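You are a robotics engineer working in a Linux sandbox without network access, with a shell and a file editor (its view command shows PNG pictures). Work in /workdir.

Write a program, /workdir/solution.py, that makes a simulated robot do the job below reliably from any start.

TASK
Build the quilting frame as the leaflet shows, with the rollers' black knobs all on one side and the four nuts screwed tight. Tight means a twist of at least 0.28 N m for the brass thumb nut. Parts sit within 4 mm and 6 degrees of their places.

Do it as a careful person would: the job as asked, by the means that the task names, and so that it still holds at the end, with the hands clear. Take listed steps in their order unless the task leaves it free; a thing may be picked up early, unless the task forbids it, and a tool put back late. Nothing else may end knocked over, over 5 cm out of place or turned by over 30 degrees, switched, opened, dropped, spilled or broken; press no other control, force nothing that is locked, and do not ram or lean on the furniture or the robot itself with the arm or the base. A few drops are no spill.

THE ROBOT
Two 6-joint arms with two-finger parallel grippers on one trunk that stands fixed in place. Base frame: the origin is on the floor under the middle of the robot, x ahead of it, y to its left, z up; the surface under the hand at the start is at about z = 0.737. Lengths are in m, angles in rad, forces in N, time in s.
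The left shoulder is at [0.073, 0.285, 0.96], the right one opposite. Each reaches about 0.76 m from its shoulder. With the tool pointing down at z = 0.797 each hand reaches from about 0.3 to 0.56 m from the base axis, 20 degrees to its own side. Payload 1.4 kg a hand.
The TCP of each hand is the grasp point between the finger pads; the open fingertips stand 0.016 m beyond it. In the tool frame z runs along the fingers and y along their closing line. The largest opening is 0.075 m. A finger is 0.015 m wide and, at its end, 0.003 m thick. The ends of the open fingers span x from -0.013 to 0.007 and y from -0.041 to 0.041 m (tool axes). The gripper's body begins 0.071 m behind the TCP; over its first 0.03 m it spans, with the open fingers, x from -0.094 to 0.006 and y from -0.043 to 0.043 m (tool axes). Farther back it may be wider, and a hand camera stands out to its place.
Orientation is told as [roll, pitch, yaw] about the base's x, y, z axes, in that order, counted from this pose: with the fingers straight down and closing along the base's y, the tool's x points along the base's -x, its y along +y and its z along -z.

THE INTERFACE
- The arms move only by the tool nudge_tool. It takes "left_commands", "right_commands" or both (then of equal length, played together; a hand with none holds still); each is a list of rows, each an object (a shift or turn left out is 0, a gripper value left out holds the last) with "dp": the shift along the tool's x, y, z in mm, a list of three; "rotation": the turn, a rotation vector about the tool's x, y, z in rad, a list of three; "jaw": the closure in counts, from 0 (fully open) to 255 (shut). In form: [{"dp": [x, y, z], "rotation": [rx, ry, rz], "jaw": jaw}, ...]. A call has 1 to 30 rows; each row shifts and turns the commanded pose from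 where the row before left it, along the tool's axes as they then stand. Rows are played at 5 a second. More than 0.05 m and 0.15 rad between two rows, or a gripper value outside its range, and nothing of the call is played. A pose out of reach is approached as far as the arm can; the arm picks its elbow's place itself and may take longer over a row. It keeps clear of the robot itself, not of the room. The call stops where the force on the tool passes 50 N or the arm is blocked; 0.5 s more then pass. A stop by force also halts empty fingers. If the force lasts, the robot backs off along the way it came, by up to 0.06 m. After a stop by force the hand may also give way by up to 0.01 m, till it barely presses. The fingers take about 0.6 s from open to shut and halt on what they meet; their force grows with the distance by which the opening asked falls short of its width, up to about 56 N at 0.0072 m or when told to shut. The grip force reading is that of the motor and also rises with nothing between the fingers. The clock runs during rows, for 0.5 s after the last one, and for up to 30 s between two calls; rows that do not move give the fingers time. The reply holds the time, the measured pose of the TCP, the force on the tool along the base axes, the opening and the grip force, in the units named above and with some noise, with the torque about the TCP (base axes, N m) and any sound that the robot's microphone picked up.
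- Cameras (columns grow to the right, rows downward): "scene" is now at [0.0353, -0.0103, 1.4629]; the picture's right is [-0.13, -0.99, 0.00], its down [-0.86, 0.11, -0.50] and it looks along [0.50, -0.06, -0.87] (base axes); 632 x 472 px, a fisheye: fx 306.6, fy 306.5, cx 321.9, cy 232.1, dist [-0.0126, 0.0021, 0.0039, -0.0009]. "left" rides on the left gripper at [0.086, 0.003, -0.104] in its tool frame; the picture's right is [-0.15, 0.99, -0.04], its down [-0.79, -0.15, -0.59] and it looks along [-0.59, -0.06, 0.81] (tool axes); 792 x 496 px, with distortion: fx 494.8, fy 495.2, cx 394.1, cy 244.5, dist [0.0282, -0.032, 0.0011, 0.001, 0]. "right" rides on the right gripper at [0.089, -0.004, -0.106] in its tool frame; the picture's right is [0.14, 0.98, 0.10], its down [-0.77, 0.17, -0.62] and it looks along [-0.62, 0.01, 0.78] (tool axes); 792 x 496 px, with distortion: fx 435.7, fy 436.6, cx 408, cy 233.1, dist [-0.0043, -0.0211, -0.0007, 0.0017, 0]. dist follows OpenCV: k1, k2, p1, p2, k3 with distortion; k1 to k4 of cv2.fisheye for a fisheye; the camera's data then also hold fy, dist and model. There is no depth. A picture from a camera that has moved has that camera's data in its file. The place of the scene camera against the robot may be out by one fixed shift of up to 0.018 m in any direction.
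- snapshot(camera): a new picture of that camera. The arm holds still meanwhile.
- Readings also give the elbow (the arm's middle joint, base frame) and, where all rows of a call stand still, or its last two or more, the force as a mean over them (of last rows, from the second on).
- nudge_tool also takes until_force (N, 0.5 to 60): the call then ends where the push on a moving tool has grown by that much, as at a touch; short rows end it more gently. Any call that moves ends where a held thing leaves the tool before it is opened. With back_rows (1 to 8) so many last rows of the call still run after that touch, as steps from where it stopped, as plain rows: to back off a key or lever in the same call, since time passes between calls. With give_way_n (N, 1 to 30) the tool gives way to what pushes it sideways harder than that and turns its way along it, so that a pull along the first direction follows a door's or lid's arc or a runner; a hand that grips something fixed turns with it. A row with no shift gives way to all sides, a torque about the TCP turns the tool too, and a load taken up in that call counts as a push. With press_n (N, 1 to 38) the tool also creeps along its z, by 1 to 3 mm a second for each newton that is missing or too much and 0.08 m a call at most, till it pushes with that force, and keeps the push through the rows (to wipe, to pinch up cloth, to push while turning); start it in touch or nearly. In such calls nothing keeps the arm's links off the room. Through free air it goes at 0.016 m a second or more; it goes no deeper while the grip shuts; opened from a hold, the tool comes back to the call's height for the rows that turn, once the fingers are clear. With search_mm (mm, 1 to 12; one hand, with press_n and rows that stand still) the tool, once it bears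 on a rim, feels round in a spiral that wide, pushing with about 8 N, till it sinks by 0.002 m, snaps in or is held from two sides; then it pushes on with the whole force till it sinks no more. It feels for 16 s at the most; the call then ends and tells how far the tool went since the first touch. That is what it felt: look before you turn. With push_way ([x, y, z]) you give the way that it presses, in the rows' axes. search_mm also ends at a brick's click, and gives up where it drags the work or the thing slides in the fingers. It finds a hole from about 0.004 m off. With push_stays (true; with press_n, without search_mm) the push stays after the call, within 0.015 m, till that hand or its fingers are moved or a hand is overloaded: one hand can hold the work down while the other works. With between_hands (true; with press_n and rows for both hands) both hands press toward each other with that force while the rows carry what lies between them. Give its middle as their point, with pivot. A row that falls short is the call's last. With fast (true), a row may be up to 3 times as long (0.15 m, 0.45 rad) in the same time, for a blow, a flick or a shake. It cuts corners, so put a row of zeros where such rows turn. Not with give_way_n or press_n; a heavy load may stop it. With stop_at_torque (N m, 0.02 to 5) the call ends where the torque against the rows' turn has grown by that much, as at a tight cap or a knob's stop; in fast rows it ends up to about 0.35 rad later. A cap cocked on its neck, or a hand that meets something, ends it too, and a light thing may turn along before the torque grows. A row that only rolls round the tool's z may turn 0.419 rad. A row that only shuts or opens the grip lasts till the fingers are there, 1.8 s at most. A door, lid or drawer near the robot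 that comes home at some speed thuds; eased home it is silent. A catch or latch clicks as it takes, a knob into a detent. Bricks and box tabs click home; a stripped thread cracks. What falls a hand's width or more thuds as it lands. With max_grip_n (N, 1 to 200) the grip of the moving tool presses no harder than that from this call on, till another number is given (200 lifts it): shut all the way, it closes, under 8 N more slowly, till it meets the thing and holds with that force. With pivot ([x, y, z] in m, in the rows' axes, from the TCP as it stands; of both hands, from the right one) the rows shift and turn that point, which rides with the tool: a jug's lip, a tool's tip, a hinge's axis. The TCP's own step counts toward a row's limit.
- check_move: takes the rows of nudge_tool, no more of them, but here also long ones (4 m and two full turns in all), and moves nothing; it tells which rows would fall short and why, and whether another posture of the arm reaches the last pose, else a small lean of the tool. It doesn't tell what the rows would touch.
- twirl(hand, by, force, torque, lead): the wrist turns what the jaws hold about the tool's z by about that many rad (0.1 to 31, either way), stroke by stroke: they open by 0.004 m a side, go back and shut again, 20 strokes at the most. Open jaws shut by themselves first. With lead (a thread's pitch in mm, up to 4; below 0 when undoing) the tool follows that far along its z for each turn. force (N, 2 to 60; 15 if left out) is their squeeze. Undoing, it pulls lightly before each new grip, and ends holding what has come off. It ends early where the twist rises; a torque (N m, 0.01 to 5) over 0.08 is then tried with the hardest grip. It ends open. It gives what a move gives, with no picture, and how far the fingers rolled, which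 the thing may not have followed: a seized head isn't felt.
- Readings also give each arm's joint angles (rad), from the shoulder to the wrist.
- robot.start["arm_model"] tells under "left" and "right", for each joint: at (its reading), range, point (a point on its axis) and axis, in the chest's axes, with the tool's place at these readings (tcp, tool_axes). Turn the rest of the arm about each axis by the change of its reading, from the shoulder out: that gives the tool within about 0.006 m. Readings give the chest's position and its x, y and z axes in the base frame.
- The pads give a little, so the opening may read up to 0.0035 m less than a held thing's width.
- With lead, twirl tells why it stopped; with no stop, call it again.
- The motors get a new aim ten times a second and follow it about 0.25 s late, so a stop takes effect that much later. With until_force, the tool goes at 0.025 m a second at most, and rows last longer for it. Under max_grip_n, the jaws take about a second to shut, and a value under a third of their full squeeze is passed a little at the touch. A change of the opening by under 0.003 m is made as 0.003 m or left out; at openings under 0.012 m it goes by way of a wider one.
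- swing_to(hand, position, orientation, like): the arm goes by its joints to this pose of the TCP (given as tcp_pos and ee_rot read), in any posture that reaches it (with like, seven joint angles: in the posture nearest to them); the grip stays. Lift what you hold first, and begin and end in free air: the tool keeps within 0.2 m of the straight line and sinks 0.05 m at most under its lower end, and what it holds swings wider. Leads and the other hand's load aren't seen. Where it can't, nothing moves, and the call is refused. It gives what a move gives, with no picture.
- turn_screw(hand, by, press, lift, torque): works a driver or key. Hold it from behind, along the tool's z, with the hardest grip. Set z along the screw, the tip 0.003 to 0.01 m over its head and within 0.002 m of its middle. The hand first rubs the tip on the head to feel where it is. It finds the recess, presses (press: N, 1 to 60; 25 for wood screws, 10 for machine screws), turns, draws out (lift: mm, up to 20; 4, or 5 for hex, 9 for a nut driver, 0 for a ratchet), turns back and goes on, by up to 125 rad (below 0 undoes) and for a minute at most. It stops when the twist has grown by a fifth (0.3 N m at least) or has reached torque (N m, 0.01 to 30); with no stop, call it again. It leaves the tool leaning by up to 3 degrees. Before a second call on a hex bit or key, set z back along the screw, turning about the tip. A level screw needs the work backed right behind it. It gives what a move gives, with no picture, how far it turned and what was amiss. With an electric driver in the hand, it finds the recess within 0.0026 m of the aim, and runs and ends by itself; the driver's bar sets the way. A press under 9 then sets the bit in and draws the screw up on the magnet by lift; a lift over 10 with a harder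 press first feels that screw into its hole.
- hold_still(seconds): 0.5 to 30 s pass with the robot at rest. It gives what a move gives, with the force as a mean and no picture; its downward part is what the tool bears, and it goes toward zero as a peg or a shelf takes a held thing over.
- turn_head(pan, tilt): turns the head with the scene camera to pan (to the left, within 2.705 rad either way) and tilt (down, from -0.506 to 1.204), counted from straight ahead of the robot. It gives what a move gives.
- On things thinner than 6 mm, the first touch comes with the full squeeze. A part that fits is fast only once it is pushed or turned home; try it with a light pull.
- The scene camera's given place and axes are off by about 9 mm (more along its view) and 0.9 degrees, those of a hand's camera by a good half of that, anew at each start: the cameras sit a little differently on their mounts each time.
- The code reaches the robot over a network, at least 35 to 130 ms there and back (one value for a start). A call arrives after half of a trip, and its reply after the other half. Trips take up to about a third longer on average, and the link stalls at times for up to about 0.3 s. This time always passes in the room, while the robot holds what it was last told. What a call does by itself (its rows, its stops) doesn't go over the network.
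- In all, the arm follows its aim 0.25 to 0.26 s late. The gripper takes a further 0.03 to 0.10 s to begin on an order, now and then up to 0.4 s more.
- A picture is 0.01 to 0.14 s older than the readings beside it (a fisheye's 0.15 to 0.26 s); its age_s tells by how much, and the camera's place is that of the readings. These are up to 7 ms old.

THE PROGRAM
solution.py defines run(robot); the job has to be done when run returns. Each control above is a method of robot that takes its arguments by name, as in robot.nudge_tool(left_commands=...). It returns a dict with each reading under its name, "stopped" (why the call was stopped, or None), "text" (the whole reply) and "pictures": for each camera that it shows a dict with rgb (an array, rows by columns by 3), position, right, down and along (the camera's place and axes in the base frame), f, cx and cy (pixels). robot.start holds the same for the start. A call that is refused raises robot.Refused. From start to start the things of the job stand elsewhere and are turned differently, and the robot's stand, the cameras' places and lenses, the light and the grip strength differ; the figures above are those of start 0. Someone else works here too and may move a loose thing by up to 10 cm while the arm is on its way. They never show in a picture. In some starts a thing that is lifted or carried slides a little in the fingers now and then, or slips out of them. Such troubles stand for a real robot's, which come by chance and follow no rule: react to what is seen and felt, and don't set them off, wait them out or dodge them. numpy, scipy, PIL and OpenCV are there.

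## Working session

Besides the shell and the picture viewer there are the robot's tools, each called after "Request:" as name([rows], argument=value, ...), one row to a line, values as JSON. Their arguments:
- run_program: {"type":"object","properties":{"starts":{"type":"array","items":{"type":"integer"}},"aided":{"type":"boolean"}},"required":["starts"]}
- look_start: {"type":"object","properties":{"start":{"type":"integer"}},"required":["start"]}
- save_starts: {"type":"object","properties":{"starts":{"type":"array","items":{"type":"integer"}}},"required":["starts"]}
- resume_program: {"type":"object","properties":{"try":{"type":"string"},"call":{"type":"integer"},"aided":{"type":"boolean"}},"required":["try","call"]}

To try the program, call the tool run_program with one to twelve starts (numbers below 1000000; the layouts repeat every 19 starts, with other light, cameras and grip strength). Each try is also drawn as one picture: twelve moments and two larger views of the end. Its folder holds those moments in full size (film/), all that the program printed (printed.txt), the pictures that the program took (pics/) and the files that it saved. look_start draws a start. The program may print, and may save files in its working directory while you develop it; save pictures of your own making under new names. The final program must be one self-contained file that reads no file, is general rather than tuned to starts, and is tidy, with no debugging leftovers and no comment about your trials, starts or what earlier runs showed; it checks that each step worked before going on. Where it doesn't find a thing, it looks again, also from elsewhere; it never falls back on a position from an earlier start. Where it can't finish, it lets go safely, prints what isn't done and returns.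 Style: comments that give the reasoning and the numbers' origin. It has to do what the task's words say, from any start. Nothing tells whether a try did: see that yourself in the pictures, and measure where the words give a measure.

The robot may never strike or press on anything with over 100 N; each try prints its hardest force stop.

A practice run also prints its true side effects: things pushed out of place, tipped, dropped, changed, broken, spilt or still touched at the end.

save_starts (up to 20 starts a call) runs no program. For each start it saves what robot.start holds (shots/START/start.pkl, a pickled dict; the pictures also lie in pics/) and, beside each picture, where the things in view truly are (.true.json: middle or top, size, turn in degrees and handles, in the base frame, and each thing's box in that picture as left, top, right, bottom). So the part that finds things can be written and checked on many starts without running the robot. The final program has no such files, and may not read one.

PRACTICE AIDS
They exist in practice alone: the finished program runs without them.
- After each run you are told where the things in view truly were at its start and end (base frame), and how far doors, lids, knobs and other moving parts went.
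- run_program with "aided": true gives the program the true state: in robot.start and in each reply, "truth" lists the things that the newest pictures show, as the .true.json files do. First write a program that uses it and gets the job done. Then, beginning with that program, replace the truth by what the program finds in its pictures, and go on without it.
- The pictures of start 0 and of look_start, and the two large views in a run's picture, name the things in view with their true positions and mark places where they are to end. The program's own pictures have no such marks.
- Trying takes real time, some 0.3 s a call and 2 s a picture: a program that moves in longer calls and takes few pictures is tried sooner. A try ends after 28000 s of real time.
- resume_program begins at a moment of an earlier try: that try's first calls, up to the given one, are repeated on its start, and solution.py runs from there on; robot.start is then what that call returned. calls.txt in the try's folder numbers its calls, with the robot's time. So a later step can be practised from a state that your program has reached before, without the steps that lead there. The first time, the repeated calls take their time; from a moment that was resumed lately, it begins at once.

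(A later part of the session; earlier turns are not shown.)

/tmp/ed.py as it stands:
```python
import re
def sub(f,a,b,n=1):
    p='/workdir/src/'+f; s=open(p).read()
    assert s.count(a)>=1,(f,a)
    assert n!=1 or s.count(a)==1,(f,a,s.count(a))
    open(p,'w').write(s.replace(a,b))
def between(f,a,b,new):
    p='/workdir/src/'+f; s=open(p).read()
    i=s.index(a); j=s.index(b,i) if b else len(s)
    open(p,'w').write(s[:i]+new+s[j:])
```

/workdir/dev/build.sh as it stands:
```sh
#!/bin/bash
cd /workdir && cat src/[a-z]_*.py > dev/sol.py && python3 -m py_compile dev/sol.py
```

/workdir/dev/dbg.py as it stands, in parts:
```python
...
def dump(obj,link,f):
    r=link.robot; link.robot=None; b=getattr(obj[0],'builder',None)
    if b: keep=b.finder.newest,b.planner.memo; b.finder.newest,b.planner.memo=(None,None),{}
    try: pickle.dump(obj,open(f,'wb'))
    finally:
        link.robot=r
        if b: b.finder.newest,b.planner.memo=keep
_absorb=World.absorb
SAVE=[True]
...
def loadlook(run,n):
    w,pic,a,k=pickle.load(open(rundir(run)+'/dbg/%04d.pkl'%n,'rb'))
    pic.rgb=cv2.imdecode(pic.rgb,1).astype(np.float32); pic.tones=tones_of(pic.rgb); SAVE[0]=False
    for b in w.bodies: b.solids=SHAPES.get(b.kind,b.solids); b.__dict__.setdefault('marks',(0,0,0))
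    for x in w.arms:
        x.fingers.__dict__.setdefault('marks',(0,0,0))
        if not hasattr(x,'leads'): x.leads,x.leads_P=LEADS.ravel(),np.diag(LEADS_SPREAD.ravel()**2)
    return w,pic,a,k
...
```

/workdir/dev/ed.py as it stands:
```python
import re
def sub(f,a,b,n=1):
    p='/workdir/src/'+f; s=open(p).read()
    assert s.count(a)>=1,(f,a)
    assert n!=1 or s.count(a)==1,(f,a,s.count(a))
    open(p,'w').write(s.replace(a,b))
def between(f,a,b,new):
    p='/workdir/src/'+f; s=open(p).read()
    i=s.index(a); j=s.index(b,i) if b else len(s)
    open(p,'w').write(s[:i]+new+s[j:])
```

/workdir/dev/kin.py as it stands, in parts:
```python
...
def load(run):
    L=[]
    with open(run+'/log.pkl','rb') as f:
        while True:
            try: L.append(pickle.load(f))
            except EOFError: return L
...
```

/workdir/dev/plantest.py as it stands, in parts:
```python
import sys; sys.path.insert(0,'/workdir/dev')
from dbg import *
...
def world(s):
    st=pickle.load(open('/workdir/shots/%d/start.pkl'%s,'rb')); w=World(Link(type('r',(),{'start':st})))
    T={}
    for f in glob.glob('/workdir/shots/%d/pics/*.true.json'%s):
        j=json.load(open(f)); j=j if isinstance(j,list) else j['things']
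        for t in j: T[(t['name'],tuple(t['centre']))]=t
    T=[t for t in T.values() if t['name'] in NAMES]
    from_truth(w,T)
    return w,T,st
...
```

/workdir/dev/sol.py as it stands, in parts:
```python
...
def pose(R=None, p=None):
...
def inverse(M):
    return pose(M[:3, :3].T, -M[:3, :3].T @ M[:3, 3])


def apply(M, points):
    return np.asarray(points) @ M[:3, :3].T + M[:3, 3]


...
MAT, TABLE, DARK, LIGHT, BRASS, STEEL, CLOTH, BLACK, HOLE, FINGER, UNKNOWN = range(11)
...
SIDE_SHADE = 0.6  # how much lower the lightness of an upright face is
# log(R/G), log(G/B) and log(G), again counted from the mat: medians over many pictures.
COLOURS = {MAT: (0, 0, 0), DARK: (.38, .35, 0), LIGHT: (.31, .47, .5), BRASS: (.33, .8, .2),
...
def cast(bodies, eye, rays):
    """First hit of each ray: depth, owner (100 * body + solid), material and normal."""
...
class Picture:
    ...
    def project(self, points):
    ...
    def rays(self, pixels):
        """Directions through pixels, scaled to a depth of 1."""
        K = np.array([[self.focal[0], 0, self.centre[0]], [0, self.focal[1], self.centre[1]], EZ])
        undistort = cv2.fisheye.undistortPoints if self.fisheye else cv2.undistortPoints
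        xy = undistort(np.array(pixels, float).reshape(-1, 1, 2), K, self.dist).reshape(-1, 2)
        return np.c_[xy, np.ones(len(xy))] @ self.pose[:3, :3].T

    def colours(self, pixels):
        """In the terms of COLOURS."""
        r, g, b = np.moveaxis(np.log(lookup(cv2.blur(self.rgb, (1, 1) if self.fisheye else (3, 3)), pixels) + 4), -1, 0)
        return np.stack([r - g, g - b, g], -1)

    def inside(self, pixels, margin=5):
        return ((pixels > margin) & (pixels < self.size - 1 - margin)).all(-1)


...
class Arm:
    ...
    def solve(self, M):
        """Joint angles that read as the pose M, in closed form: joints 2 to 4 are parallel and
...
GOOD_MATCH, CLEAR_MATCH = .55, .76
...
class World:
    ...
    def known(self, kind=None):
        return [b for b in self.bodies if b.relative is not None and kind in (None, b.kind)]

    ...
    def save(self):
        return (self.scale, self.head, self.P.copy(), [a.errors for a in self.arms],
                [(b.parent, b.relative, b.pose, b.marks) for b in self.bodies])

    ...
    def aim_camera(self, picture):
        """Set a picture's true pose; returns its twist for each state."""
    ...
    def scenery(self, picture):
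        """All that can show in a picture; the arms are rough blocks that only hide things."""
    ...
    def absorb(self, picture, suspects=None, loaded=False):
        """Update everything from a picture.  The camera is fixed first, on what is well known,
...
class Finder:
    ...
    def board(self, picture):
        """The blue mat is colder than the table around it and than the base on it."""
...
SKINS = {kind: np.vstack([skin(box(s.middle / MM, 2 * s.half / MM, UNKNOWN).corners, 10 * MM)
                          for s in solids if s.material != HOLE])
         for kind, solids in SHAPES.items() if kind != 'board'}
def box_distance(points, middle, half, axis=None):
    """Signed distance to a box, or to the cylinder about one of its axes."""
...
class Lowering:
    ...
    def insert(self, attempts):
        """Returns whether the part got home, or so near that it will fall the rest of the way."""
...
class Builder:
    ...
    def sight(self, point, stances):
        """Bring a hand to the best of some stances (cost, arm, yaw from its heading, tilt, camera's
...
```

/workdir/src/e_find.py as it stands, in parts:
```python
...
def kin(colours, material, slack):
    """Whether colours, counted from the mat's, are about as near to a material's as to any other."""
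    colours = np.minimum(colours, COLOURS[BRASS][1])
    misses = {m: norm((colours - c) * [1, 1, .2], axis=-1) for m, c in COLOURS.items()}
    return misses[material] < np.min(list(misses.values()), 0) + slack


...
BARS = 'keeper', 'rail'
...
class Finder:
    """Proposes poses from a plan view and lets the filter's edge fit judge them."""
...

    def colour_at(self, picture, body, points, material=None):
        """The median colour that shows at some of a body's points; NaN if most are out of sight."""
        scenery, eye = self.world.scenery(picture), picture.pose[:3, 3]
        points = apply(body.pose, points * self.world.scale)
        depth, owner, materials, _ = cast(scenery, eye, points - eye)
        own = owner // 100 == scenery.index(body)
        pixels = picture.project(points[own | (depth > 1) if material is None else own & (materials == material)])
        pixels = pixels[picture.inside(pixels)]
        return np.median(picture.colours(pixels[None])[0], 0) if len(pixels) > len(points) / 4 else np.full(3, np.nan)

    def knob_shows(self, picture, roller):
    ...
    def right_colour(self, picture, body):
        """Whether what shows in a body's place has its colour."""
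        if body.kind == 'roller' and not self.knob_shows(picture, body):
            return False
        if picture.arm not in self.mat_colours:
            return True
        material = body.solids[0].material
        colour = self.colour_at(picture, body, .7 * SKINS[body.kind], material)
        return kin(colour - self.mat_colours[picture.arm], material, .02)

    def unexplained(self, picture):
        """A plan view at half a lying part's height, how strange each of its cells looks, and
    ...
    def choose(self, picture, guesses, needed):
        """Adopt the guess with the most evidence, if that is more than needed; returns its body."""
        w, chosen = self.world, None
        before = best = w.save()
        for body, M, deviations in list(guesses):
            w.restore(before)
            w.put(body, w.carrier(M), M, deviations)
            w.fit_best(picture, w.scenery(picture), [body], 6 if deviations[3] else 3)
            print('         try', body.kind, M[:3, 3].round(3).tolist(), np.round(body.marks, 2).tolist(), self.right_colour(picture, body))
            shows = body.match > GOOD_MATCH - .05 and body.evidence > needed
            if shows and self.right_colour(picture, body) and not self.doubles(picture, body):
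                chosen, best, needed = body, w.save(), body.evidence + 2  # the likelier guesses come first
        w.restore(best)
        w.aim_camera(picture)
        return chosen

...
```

```bash
cd /workdir && head -30 dev/plantest.py; cat > /tmp/c.py <<'EOF'
import sys; sys.path.insert(0,'/workdir/dev')
from plantest import *
import io,contextlib
np.set_printoptions(precision=2); SAVE[0]=False; R=[]
for s in sorted(map(int,os.listdir('/workdir/shots'))):
    try: w,T,st=world(s)
    except Exception as e: print(s,repr(e)[:60]); continue
    for arm in (None,*w.arms):
        p=Picture(st['pictures'][arm.name if arm else 'scene'],arm); w.aim_camera(p)
        with contextlib.redirect_stdout(io.StringIO()): w.absorb(p)
        if max(w.base.match,w.board.match)<.6: continue
        st_=3 if arm else 1; g=np.mgrid[0:p.size[0]:st_,0:p.size[1]:st_].reshape(2,-1).T
        if not arm: g=g[(abs(g-p.centre)<[260,150]).all(1)]
        sc=w.scenery(p); d,o,m,n=cast(sc,p.pose[:3,3],p.rays(g)); L=np.log(p.rgb[g[:,1],g[:,0]]+4); C=np.c_[L[:,0]-L[:,1],L[:,1]-L[:,2],L[:,1]]
        if (m==MAT).sum()<50: continue
        ref=np.median(C[m==MAT],0); X=p.pose[:3,3]+d[:,None]*p.rays(g)
        for i,b in enumerate(sc):
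            mat={'base':DARK,'keeper':DARK,'rail':LIGHT,'leg':LIGHT,'nut':BRASS,'roller':CLOTH}.get(b.kind)
            k=(o//100==i)&(m==mat)
            if k.sum()>30 and b.match>.4:
                near=(m==MAT)&(box_distance(apply(inverse(b.pose),X),*b.bounds)<.03)
                loc=np.percentile(C[near,2],70) if near.sum()>20 else np.nan
                top=k&(n[:,2]>.7)
                R.append((s,bool(arm),b.kind,*(np.median(C[k],0)-ref),*(np.median(C[top],0)-ref if top.sum()>10 else [np.nan]*3),loc-ref[2],*ref))
pickle.dump(R,open('/tmp/col.pkl','wb'))
EOF
time python3 /tmp/c.py 2>&1 | tail -20
```

```text
import sys; sys.path.insert(0,'/workdir/dev')
from dbg import *
import json
def world(s):
    st=pickle.load(open('/workdir/shots/%d/start.pkl'%s,'rb')); w=World(Link(type('r',(),{'start':st})))
    T={}
    for f in glob.glob('/workdir/shots/%d/pics/*.true.json'%s):
        j=json.load(open(f)); j=j if isinstance(j,list) else j['things']
        for t in j: T[(t['name'],tuple(t['centre']))]=t
    T=[t for t in T.values() if t['name'] in NAMES]
    from_truth(w,T)
    return w,T,st
def park(w):
    for a in w.arms: a.q=a.reach(tool_pose([.25,a.side*.5,.97],a.side*.8,0))
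    w.refresh()
if __name__=='__main__':
  for s in map(int,sys.argv[1:]):
    w,T,st=world(s); park(w); P=Planner(w); t0=time.time(); print('== start',s,w.board.pose[:3,3]*1000); done=[]; out=''
    for pl in frame_places(w.base):
        best=None; cand=[b for b in w.known(pl.kind) if b not in done]
        for b in cand:
            r=P.transfer(b,pl,limit=best[0] if best else np.inf)
            if r: best=(*r,b)
        if best:
            c,a,g,b=best; M=b.pose@g.relative; out+=' %s:%s%.1f/t%d/w%d'%(pl.kind[:3],a.name[0],c,np.arccos(-M[2,2])/DEG+.5,g.width*1000)
        else: out+=' %s:NONE'%pl.kind[:3]; b=cand[0] if cand else [x for x in w.bodies if x.kind==pl.kind and x not in done][0]
        w.put(b,w.base,w.where(pl),np.zeros(6)); done.append(b)
        if pl.kind=='nut':
            M=shifted(b.pose,-EZ*7*w.mm); w.put(b,w.base,M,np.zeros(6)); a,t,y0,y1=P.strokes(M)
            out+=' [D%d %s t%d %d..%d]'%(min(norm(M[:2,3]-x.foot) for x in w.arms)*1000,a and a.name[0],t/DEG+.5,y0/DEG,y1/DEG)
real	4m43.592s
user	4m40.673s
sys	0m2.341s
```

```bash
cd /workdir && cat > /tmp/d.py <<'EOF'
import pickle,numpy as np
np.set_printoptions(precision=2,suppress=True,linewidth=170)
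R=pickle.load(open('/tmp/col.pkl','rb'))
for arm in (False,True):
  for k in ('base','keeper','rail','leg','nut','roller'):
    v=np.array([r[3:10] for r in R if r[1]==arm and r[2]==k])
    if not len(v): continue
    print(k,'hand' if arm else 'head',len(v))
    for q in (0,3,50,97,100): print('   %3d'%q,np.nanpercentile(v,q,axis=0))
EOF
python3 /tmp/d.py 2>/dev/null
```

```text
base head 78
     0 [ 0.33  0.29 -0.05  0.33  0.29 -0.04 -0.09]
     3 [ 0.36  0.32 -0.03  0.36  0.32 -0.01 -0.01]
    50 [0.41 0.39 0.1  0.41 0.39 0.11 0.06]
    97 [0.47 0.49 0.34 0.47 0.49 0.35 0.26]
   100 [0.48 0.52 0.38 0.48 0.52 0.4  0.41]
keeper head 131
     0 [ 0.31  0.19 -0.29  0.31  0.19 -0.24 -0.2 ]
     3 [ 0.32  0.27 -0.22  0.32  0.29 -0.18 -0.11]
    50 [0.37 0.33 0.06 0.39 0.34 0.1  0.11]
    97 [0.44 0.45 0.34 0.45 0.47 0.37 0.35]
   100 [0.46 0.53 0.44 0.46 0.51 0.48 0.59]
rail head 133
     0 [ 0.22  0.33  0.23  0.23  0.34  0.43 -0.67]
     3 [ 0.24  0.37  0.36  0.24  0.37  0.53 -0.21]
    50 [0.29 0.45 0.65 0.29 0.44 0.78 0.03]
    97 [0.37 0.54 0.87 0.35 0.53 0.99 0.26]
   100 [0.39 0.58 1.02 0.36 0.57 1.07 0.35]
leg head 229
     0 [ 0.29  0.4  -0.14  0.23  0.33 -0.08 -1.04]
     3 [ 0.3   0.41  0.02  0.25  0.37  0.21 -0.79]
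    50 [ 0.33  0.52  0.35  0.29  0.44  0.62 -0.14]
    97 [0.4  0.61 0.58 0.35 0.51 0.79 0.12]
   100 [0.42 0.64 0.72 0.36 0.55 0.91 0.43]
nut head 243
     0 [ 0.2   0.39 -0.09  0.08  0.18 -0.01 -0.41]
     3 [ 0.27  0.69  0.04  0.28  0.75  0.07 -0.16]
    50 [0.32 0.83 0.18 0.33 0.9  0.2  0.04]
    97 [0.39 1.03 0.36 0.4  1.13 0.39 0.26]
   100 [0.41 1.14 0.51 0.42 1.23 0.54 0.36]
roller head 154
     0 [ 0.11  0.18  0.28  0.1   0.19  0.47 -0.54]
     3 [ 0.11  0.2   0.6   0.12  0.2   0.71 -0.34]
    50 [ 0.14  0.23  0.85  0.14  0.23  0.92 -0.12]
    97 [0.18 0.27 1.06 0.18 0.27 1.12 0.12]
   100 [0.2  0.29 1.18 0.19 0.29 1.21 0.23]
base hand 149
     0 [ 0.3   0.26 -0.73  0.3   0.25 -0.26 -0.28]
     3 [ 0.33  0.28 -0.28  0.33  0.28 -0.2  -0.11]
    50 [0.39 0.36 0.04 0.39 0.36 0.07 0.07]
    97 [0.47 0.49 0.3  0.46 0.49 0.34 0.32]
   100 [0.49 0.56 0.47 0.49 0.57 0.5  0.65]
keeper hand 193
     0 [ 0.28  0.23 -0.82  0.27  0.24 -0.45 -0.18]
     3 [ 0.32  0.26 -0.49  0.32  0.26 -0.28 -0.09]
    50 [ 0.4   0.36 -0.08  0.4   0.36  0.01  0.1 ]
    97 [0.47 0.52 0.22 0.47 0.52 0.28 0.35]
   100 [0.49 0.54 0.4  0.5  0.54 0.45 0.77]
rail hand 175
     0 [ 0.23  0.34 -0.57  0.21  0.32  0.36 -0.35]
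     3 [ 0.24  0.37  0.02  0.22  0.35  0.45 -0.18]
    50 [0.31 0.47 0.45 0.29 0.45 0.75 0.05]
    97 [0.36 0.57 0.79 0.34 0.55 0.94 0.36]
   100 [0.4  0.63 0.86 0.36 0.59 1.15 0.57]
leg hand 226
     0 [ 0.26  0.38 -0.17  0.23  0.35  0.06 -1.14]
     3 [ 0.28  0.42 -0.06  0.24  0.35  0.23 -0.68]
    50 [ 0.34  0.5   0.24  0.29  0.44  0.55 -0.15]
    97 [0.39 0.63 0.58 0.34 0.55 0.81 0.16]
   100 [0.45 0.71 0.69 0.37 0.57 1.01 0.27]
nut hand 260
     0 [ 0.17  0.66 -0.58  0.15  0.64 -0.11 -0.56]
     3 [ 0.27  0.89 -0.04  0.27  0.88  0.01 -0.3 ]
    50 [0.36 1.18 0.22 0.36 1.2  0.24 0.06]
    97 [0.43 1.63 0.6  0.43 1.67 0.71 0.22]
   100 [0.5  1.84 1.34 0.5  1.85 1.36 0.36]
roller hand 234
     0 [ 0.07  0.16 -0.14  0.07  0.16  0.54 -0.77]
     3 [ 0.1   0.17  0.27  0.1   0.17  0.6  -0.62]
    50 [ 0.14  0.22  0.8   0.14  0.22  0.89 -0.07]
    97 [0.17 0.28 1.18 0.17 0.27 1.21 0.22]
   100 [0.2  0.29 1.32 0.19 0.29 1.35 0.44]
```

```bash
cd /workdir && cat > /tmp/d.py <<'EOF'
import pickle,numpy as np
np.set_printoptions(precision=3,suppress=True,linewidth=170)
R=pickle.load(open('/tmp/col.pkl','rb'))
B={(r[0],r[1],round(r[10],5)):np.array(r[6:9]) for r in R if r[2]=='base'}
for name,sl in (('all',slice(3,6)),('top',slice(6,9))):
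 for share in (0,.5,1):
  V={}
  for k in ('keeper','rail'):
    v=np.array([np.array(r[sl])-share*B.get((r[0],r[1],round(r[10],5)),np.full(3,np.nan)) for r in R if r[1] and r[2]==k]); V[k]=v[np.isfinite(v).all(1)]
  a,b=V['keeper'],V['rail']; S=(np.cov(a.T)+np.cov(b.T))/2; wv=np.linalg.solve(S,b.mean(0)-a.mean(0)); wv/=np.sqrt(wv@S@wv)
  print(name,share,len(a),len(b),'means',a.mean(0),b.mean(0),'sd',np.sqrt(np.diag(S)),'w',wv,'sep %.1f'%((b.mean(0)-a.mean(0))@wv),'keeper max %.2f rail min %.2f'%((a@wv).max(),(b@wv).min()),'322: %.2f'%((np.array([.4,.51,.12])-share*np.array([.34,.39,-.08]))@wv))
  if share==0: print('   corr',np.corrcoef(a.T)[[0,0,1],[1,2,2]],np.corrcoef(b.T)[[0,0,1],[1,2,2]])
EOF
python3 /tmp/d.py 2>/dev/null; grep -n "SKINS\b" src/f_plan.py | head -3; grep -n "def skin" -A14 src/*.py | head -40; grep -n "kin(" src/*.py
```

```text
all 0 182 171 means [ 0.399  0.37  -0.111] [0.304 0.47  0.437] sd [0.037 0.062 0.21 ] w [-20.852   9.168   2.592] sep 4.3 keeper max -2.76 rail min -3.84 322: -3.35
   corr [ 0.361 -0.042  0.057] [ 0.231 -0.005  0.105]
all 0.5 182 171 means [ 0.203  0.181 -0.118] [0.107 0.282 0.404] sd [0.027 0.048 0.202] w [-30.261  12.062   1.931] sep 5.1 keeper max -1.03 rail min -1.64 322: -2.85
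all 1 182 171 means [ 0.007 -0.007 -0.126] [-0.091  0.093  0.371] sd [0.028 0.049 0.218] w [-27.198  10.996   1.773] sep 4.7 keeper max 2.44 rail min 1.56 322: 0.04
top 0 181 168 means [ 0.395  0.37  -0.002] [0.287 0.452 0.744] sd [0.036 0.062 0.141] w [-16.498   6.131   5.615] sep 6.5 keeper max -1.50 rail min -0.09 322: -2.80
   corr [0.402 0.01  0.092] [ 0.325 -0.035  0.012]
top 0.5 181 168 means [ 0.199  0.182 -0.009] [0.089 0.264 0.711] sd [0.025 0.048 0.127] w [-26.56    8.316   5.566] sep 7.6 keeper max -0.28 rail min 1.38 322: -2.60
top 1 181 168 means [ 0.003 -0.006 -0.017] [-0.109  0.075  0.677] sd [0.026 0.05  0.149] w [-24.92    7.824   4.569] sep 6.6 keeper max 2.87 rail min 3.76 322: 0.36
32:SKINS = {kind: np.vstack([skin(box(s.middle / MM, 2 * s.half / MM, UNKNOWN).corners, 10 * MM)
173:            carried = apply(load.relative, SKINS[load.kind] * self.world.scale)
313:            around = apply(M, SKINS[part.kind] * w.scale)
src/f_plan.py:4:def skin(corners, spacing):
src/f_plan.py-5-    """Points all over the faces of a block."""
src/f_plan.py-6-    C = np.reshape(corners, (2, 2, 2, 3))
src/f_plan.py-7-    weights = []
src/f_plan.py-8-    for axis in range(3):
src/f_plan.py-9-        count = int(norm(np.diff(C, axis=axis), axis=3).max() / spacing) + 2
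src/f_plan.py-10-        weights.append(np.linspace([1, 0], [0, 1], count))
src/f_plan.py-11-    grid = np.einsum('ia,jb,kc,abcx->ijkx', *weights, C)
src/f_plan.py-12-    outer = np.ones(grid.shape[:3], bool)
src/f_plan.py-13-    outer[1:-1, 1:-1, 1:-1] = False
src/f_plan.py-14-    return grid[outer]
src/f_plan.py-15-
src/f_plan.py-16-
src/f_plan.py-17-def hand_balls(arm):
src/f_plan.py-18-    """The shut hand as balls: middles, radii with 2 mm to spare, and which way each moves as the
src/e_find.py:60:def kin(colours, material, slack):
src/e_find.py:130:        return kin(colour - self.mat_colours[picture.arm], material, .02)
src/e_find.py:180:        coloured = kin(view.colours - self.mat_colours[picture.arm], SHAPES[kind][0].material, .06)
src/f_plan.py:4:def skin(corners, spacing):
src/f_plan.py:20:    fingers = [skin(s.corners, (5 + 2 * (i % 3)) * MM) for i, s in enumerate(finger_shapes(0)[:6])]
src/f_plan.py:21:    palm = skin(box([-44, 0, -72], [102, 86, 20], UNKNOWN).corners, 9 * MM)
src/f_plan.py:32:SKINS = {kind: np.vstack([skin(box(s.middle / MM, 2 * s.half / MM, UNKNOWN).corners, 10 * MM)
```

```bash
cd /workdir && cat > /tmp/e.py <<'EOF'
import sys; sys.path.insert(0,'/workdir/dev')
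from ed import *
sub('e_find.py','''    def colour_at(self, picture, body, points, material=None):
        """The median colour that shows at some of a body's points; NaN if most are out of sight."""
        scenery, eye = self.world.scenery(picture), picture.pose[:3, 3]
        points = apply(body.pose, points * self.world.scale)
        depth, owner, materials, _ = cast(scenery, eye, points - eye)
        own = owner // 100 == scenery.index(body)
        pixels = picture.project(points[own | (depth > 1) if material is None else own & (materials == material)])
        pixels = pixels[picture.inside(pixels)]
        return np.median(picture.colours(pixels[None])[0], 0) if len(pixels) > len(points) / 4 else np.full(3, np.nan)
''','''    def colour_at(self, picture, body, points, material=None, tops=False):
        """The median colour that shows at some of a body's points, with tops only on the faces that
        look up the most; NaN if most of the points are out of sight."""
        scenery, eye = self.world.scenery(picture), picture.pose[:3, 3]
        points = apply(body.pose, points * self.world.scale)
        depth, owner, materials, normals = cast(scenery, eye, points - eye)
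        own, pixels = owner // 100 == scenery.index(body), picture.project(points)
        shown = picture.inside(pixels) & (own | (depth > 1) if material is None else own & (materials == material))
        if shown.mean() <= .25:
            return np.full(3, np.nan)
        if tops:
            shown &= normals[:, 2] > normals[shown, 2].max() - .1
        return np.median(picture.colours(pixels[None, shown])[0], 0)
''')
sub('e_find.py','''        material = body.solids[0].material
        colour = self.colour_at(picture, body, .7 * SKINS[body.kind], material)
        return kin(colour - self.mat_colours[picture.arm], material, .02)
''','''        material, bar = body.solids[0].material, body.kind in BARS
        colour = self.colour_at(picture, body, .7 * SKINS[body.kind], material, bar) - self.mat_colours[picture.arm]
        if not bar:
            return kin(colour, material, .02)
        # The two woods' tints overlap, so the lightness of the lit face has to help.  This measure
        # is -0.8 for the dark wood and 0.35 for the pale one, give or take 0.2; in between, edges decide.
        paleness = colour @ [-3, 1, 1]
        wooden = kin(colour, DARK, .02) or kin(colour, LIGHT, .02)
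        return wooden and (paleness > -.45 if material == LIGHT else paleness < -.05)
''')
sub('e_find.py','''        w, chosen = self.world, None
        before = best = w.save()''','''        w, chosen, least = self.world, None, GOOD_MATCH - .05
        before = best = w.save()''')
sub('e_find.py','''            shows = body.match > GOOD_MATCH - .05 and body.evidence > needed
''','''            shows = body.match > least and body.evidence > needed
''')
sub('e_find.py','''  # the likelier guesses come first
''','''  # the likelier guesses come first
                least = max(least, body.match - .12)  # a shape with more edges must not win by their number
''')
EOF
python3 /tmp/e.py && dev/build.sh && cat > /tmp/c2.py <<'EOF'
import sys; sys.path.insert(0,'/workdir/dev')
from crop import *
import re
np.set_printoptions(precision=2); R=[]
for d in sorted(glob.glob('/workdir/runs/0[23]*')):
    run=os.path.basename(d); fs=sorted(glob.glob(d+'/dbg/*.pkl'))
    if len(fs)<15 or int(run[:3])<28: continue
    fs=fs[:24]+fs[24:200:7]
    for f in fs:
        try: w,pic,a,k=loadlook(run,int(os.path.basename(f)[:4]))
        except Exception as e: continue
        if not pic.arm or not (w.known('rail')+w.known('keeper')): continue
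        F=Finder(w,[]); F.mat_colours=dict(w.builder.finder.mat_colours)
        try: dbg._absorb(w,pic)
        except Exception as e: continue
        if not pic.arm.held and pic.pose[2,3]-w.board.pose[2,3]>.25: F.unexplained(pic)
        if pic.arm not in F.mat_colours: continue
        for b in w.known('rail')+w.known('keeper'):
            if b.match>.72 and b.seen>40 and not isinstance(b.parent,Arm):
                c=F.colour_at(pic,b,.7*SKINS[b.kind],b.solids[0].material,True)-F.mat_colours[pic.arm]
                c0=F.colour_at(pic,b,.7*SKINS[b.kind],b.solids[0].material)-F.mat_colours[pic.arm]
                if np.isfinite(c).all(): R.append((run,f[-8:-4],b.kind,c,bool(F.right_colour(pic,b)),bool(kin(c0,b.solids[0].material,.02))))
for k in BARS:
    v=[r for r in R if r[2]==k]; p=np.array([r[3]@[-3,1,1] for r in v])
    print(k,len(v),np.percentile(p,[0,1,5,50,95,99,100]),'new ok',sum(r[4] for r in v),'old ok',sum(r[5] for r in v))
    for r in v:
        if not r[4]: print('   ',r)
EOF
time python3 /tmp/c2.py 2>&1 | tail -30
```

```text
keeper 300 [-1.37 -1.18 -1.08 -0.81 -0.28 -0.21 -0.12] new ok 298 old ok 300
    ('029_start146', '0064', 'keeper', array([0.25, 0.23, 0.02], dtype=float32), False, True)
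    ('029_start146', '0071', 'keeper', array([0.25, 0.24, 0.01], dtype=float32), False, True)
rail 294 [-0.61 -0.37 -0.24  0.18  0.51  0.58  0.63] new ok 293 old ok 279
    ('029_start134', '0029', 'rail', array([0.37, 0.48, 0.01], dtype=float32), False, True)
real	4m7.629s
user	4m5.584s
sys	0m1.442s
```

```bash
cd /workdir && sed -i 's/wooden = kin(colour, DARK, .02) or kin(colour, LIGHT, .02)/wooden = kin(colour, DARK, .05) or kin(colour, LIGHT, .02)  # a sheen greys the dark wood/' src/e_find.py && dev/build.sh && cp dev/stub_survey.py solution.py
```

```text
(no output)
```

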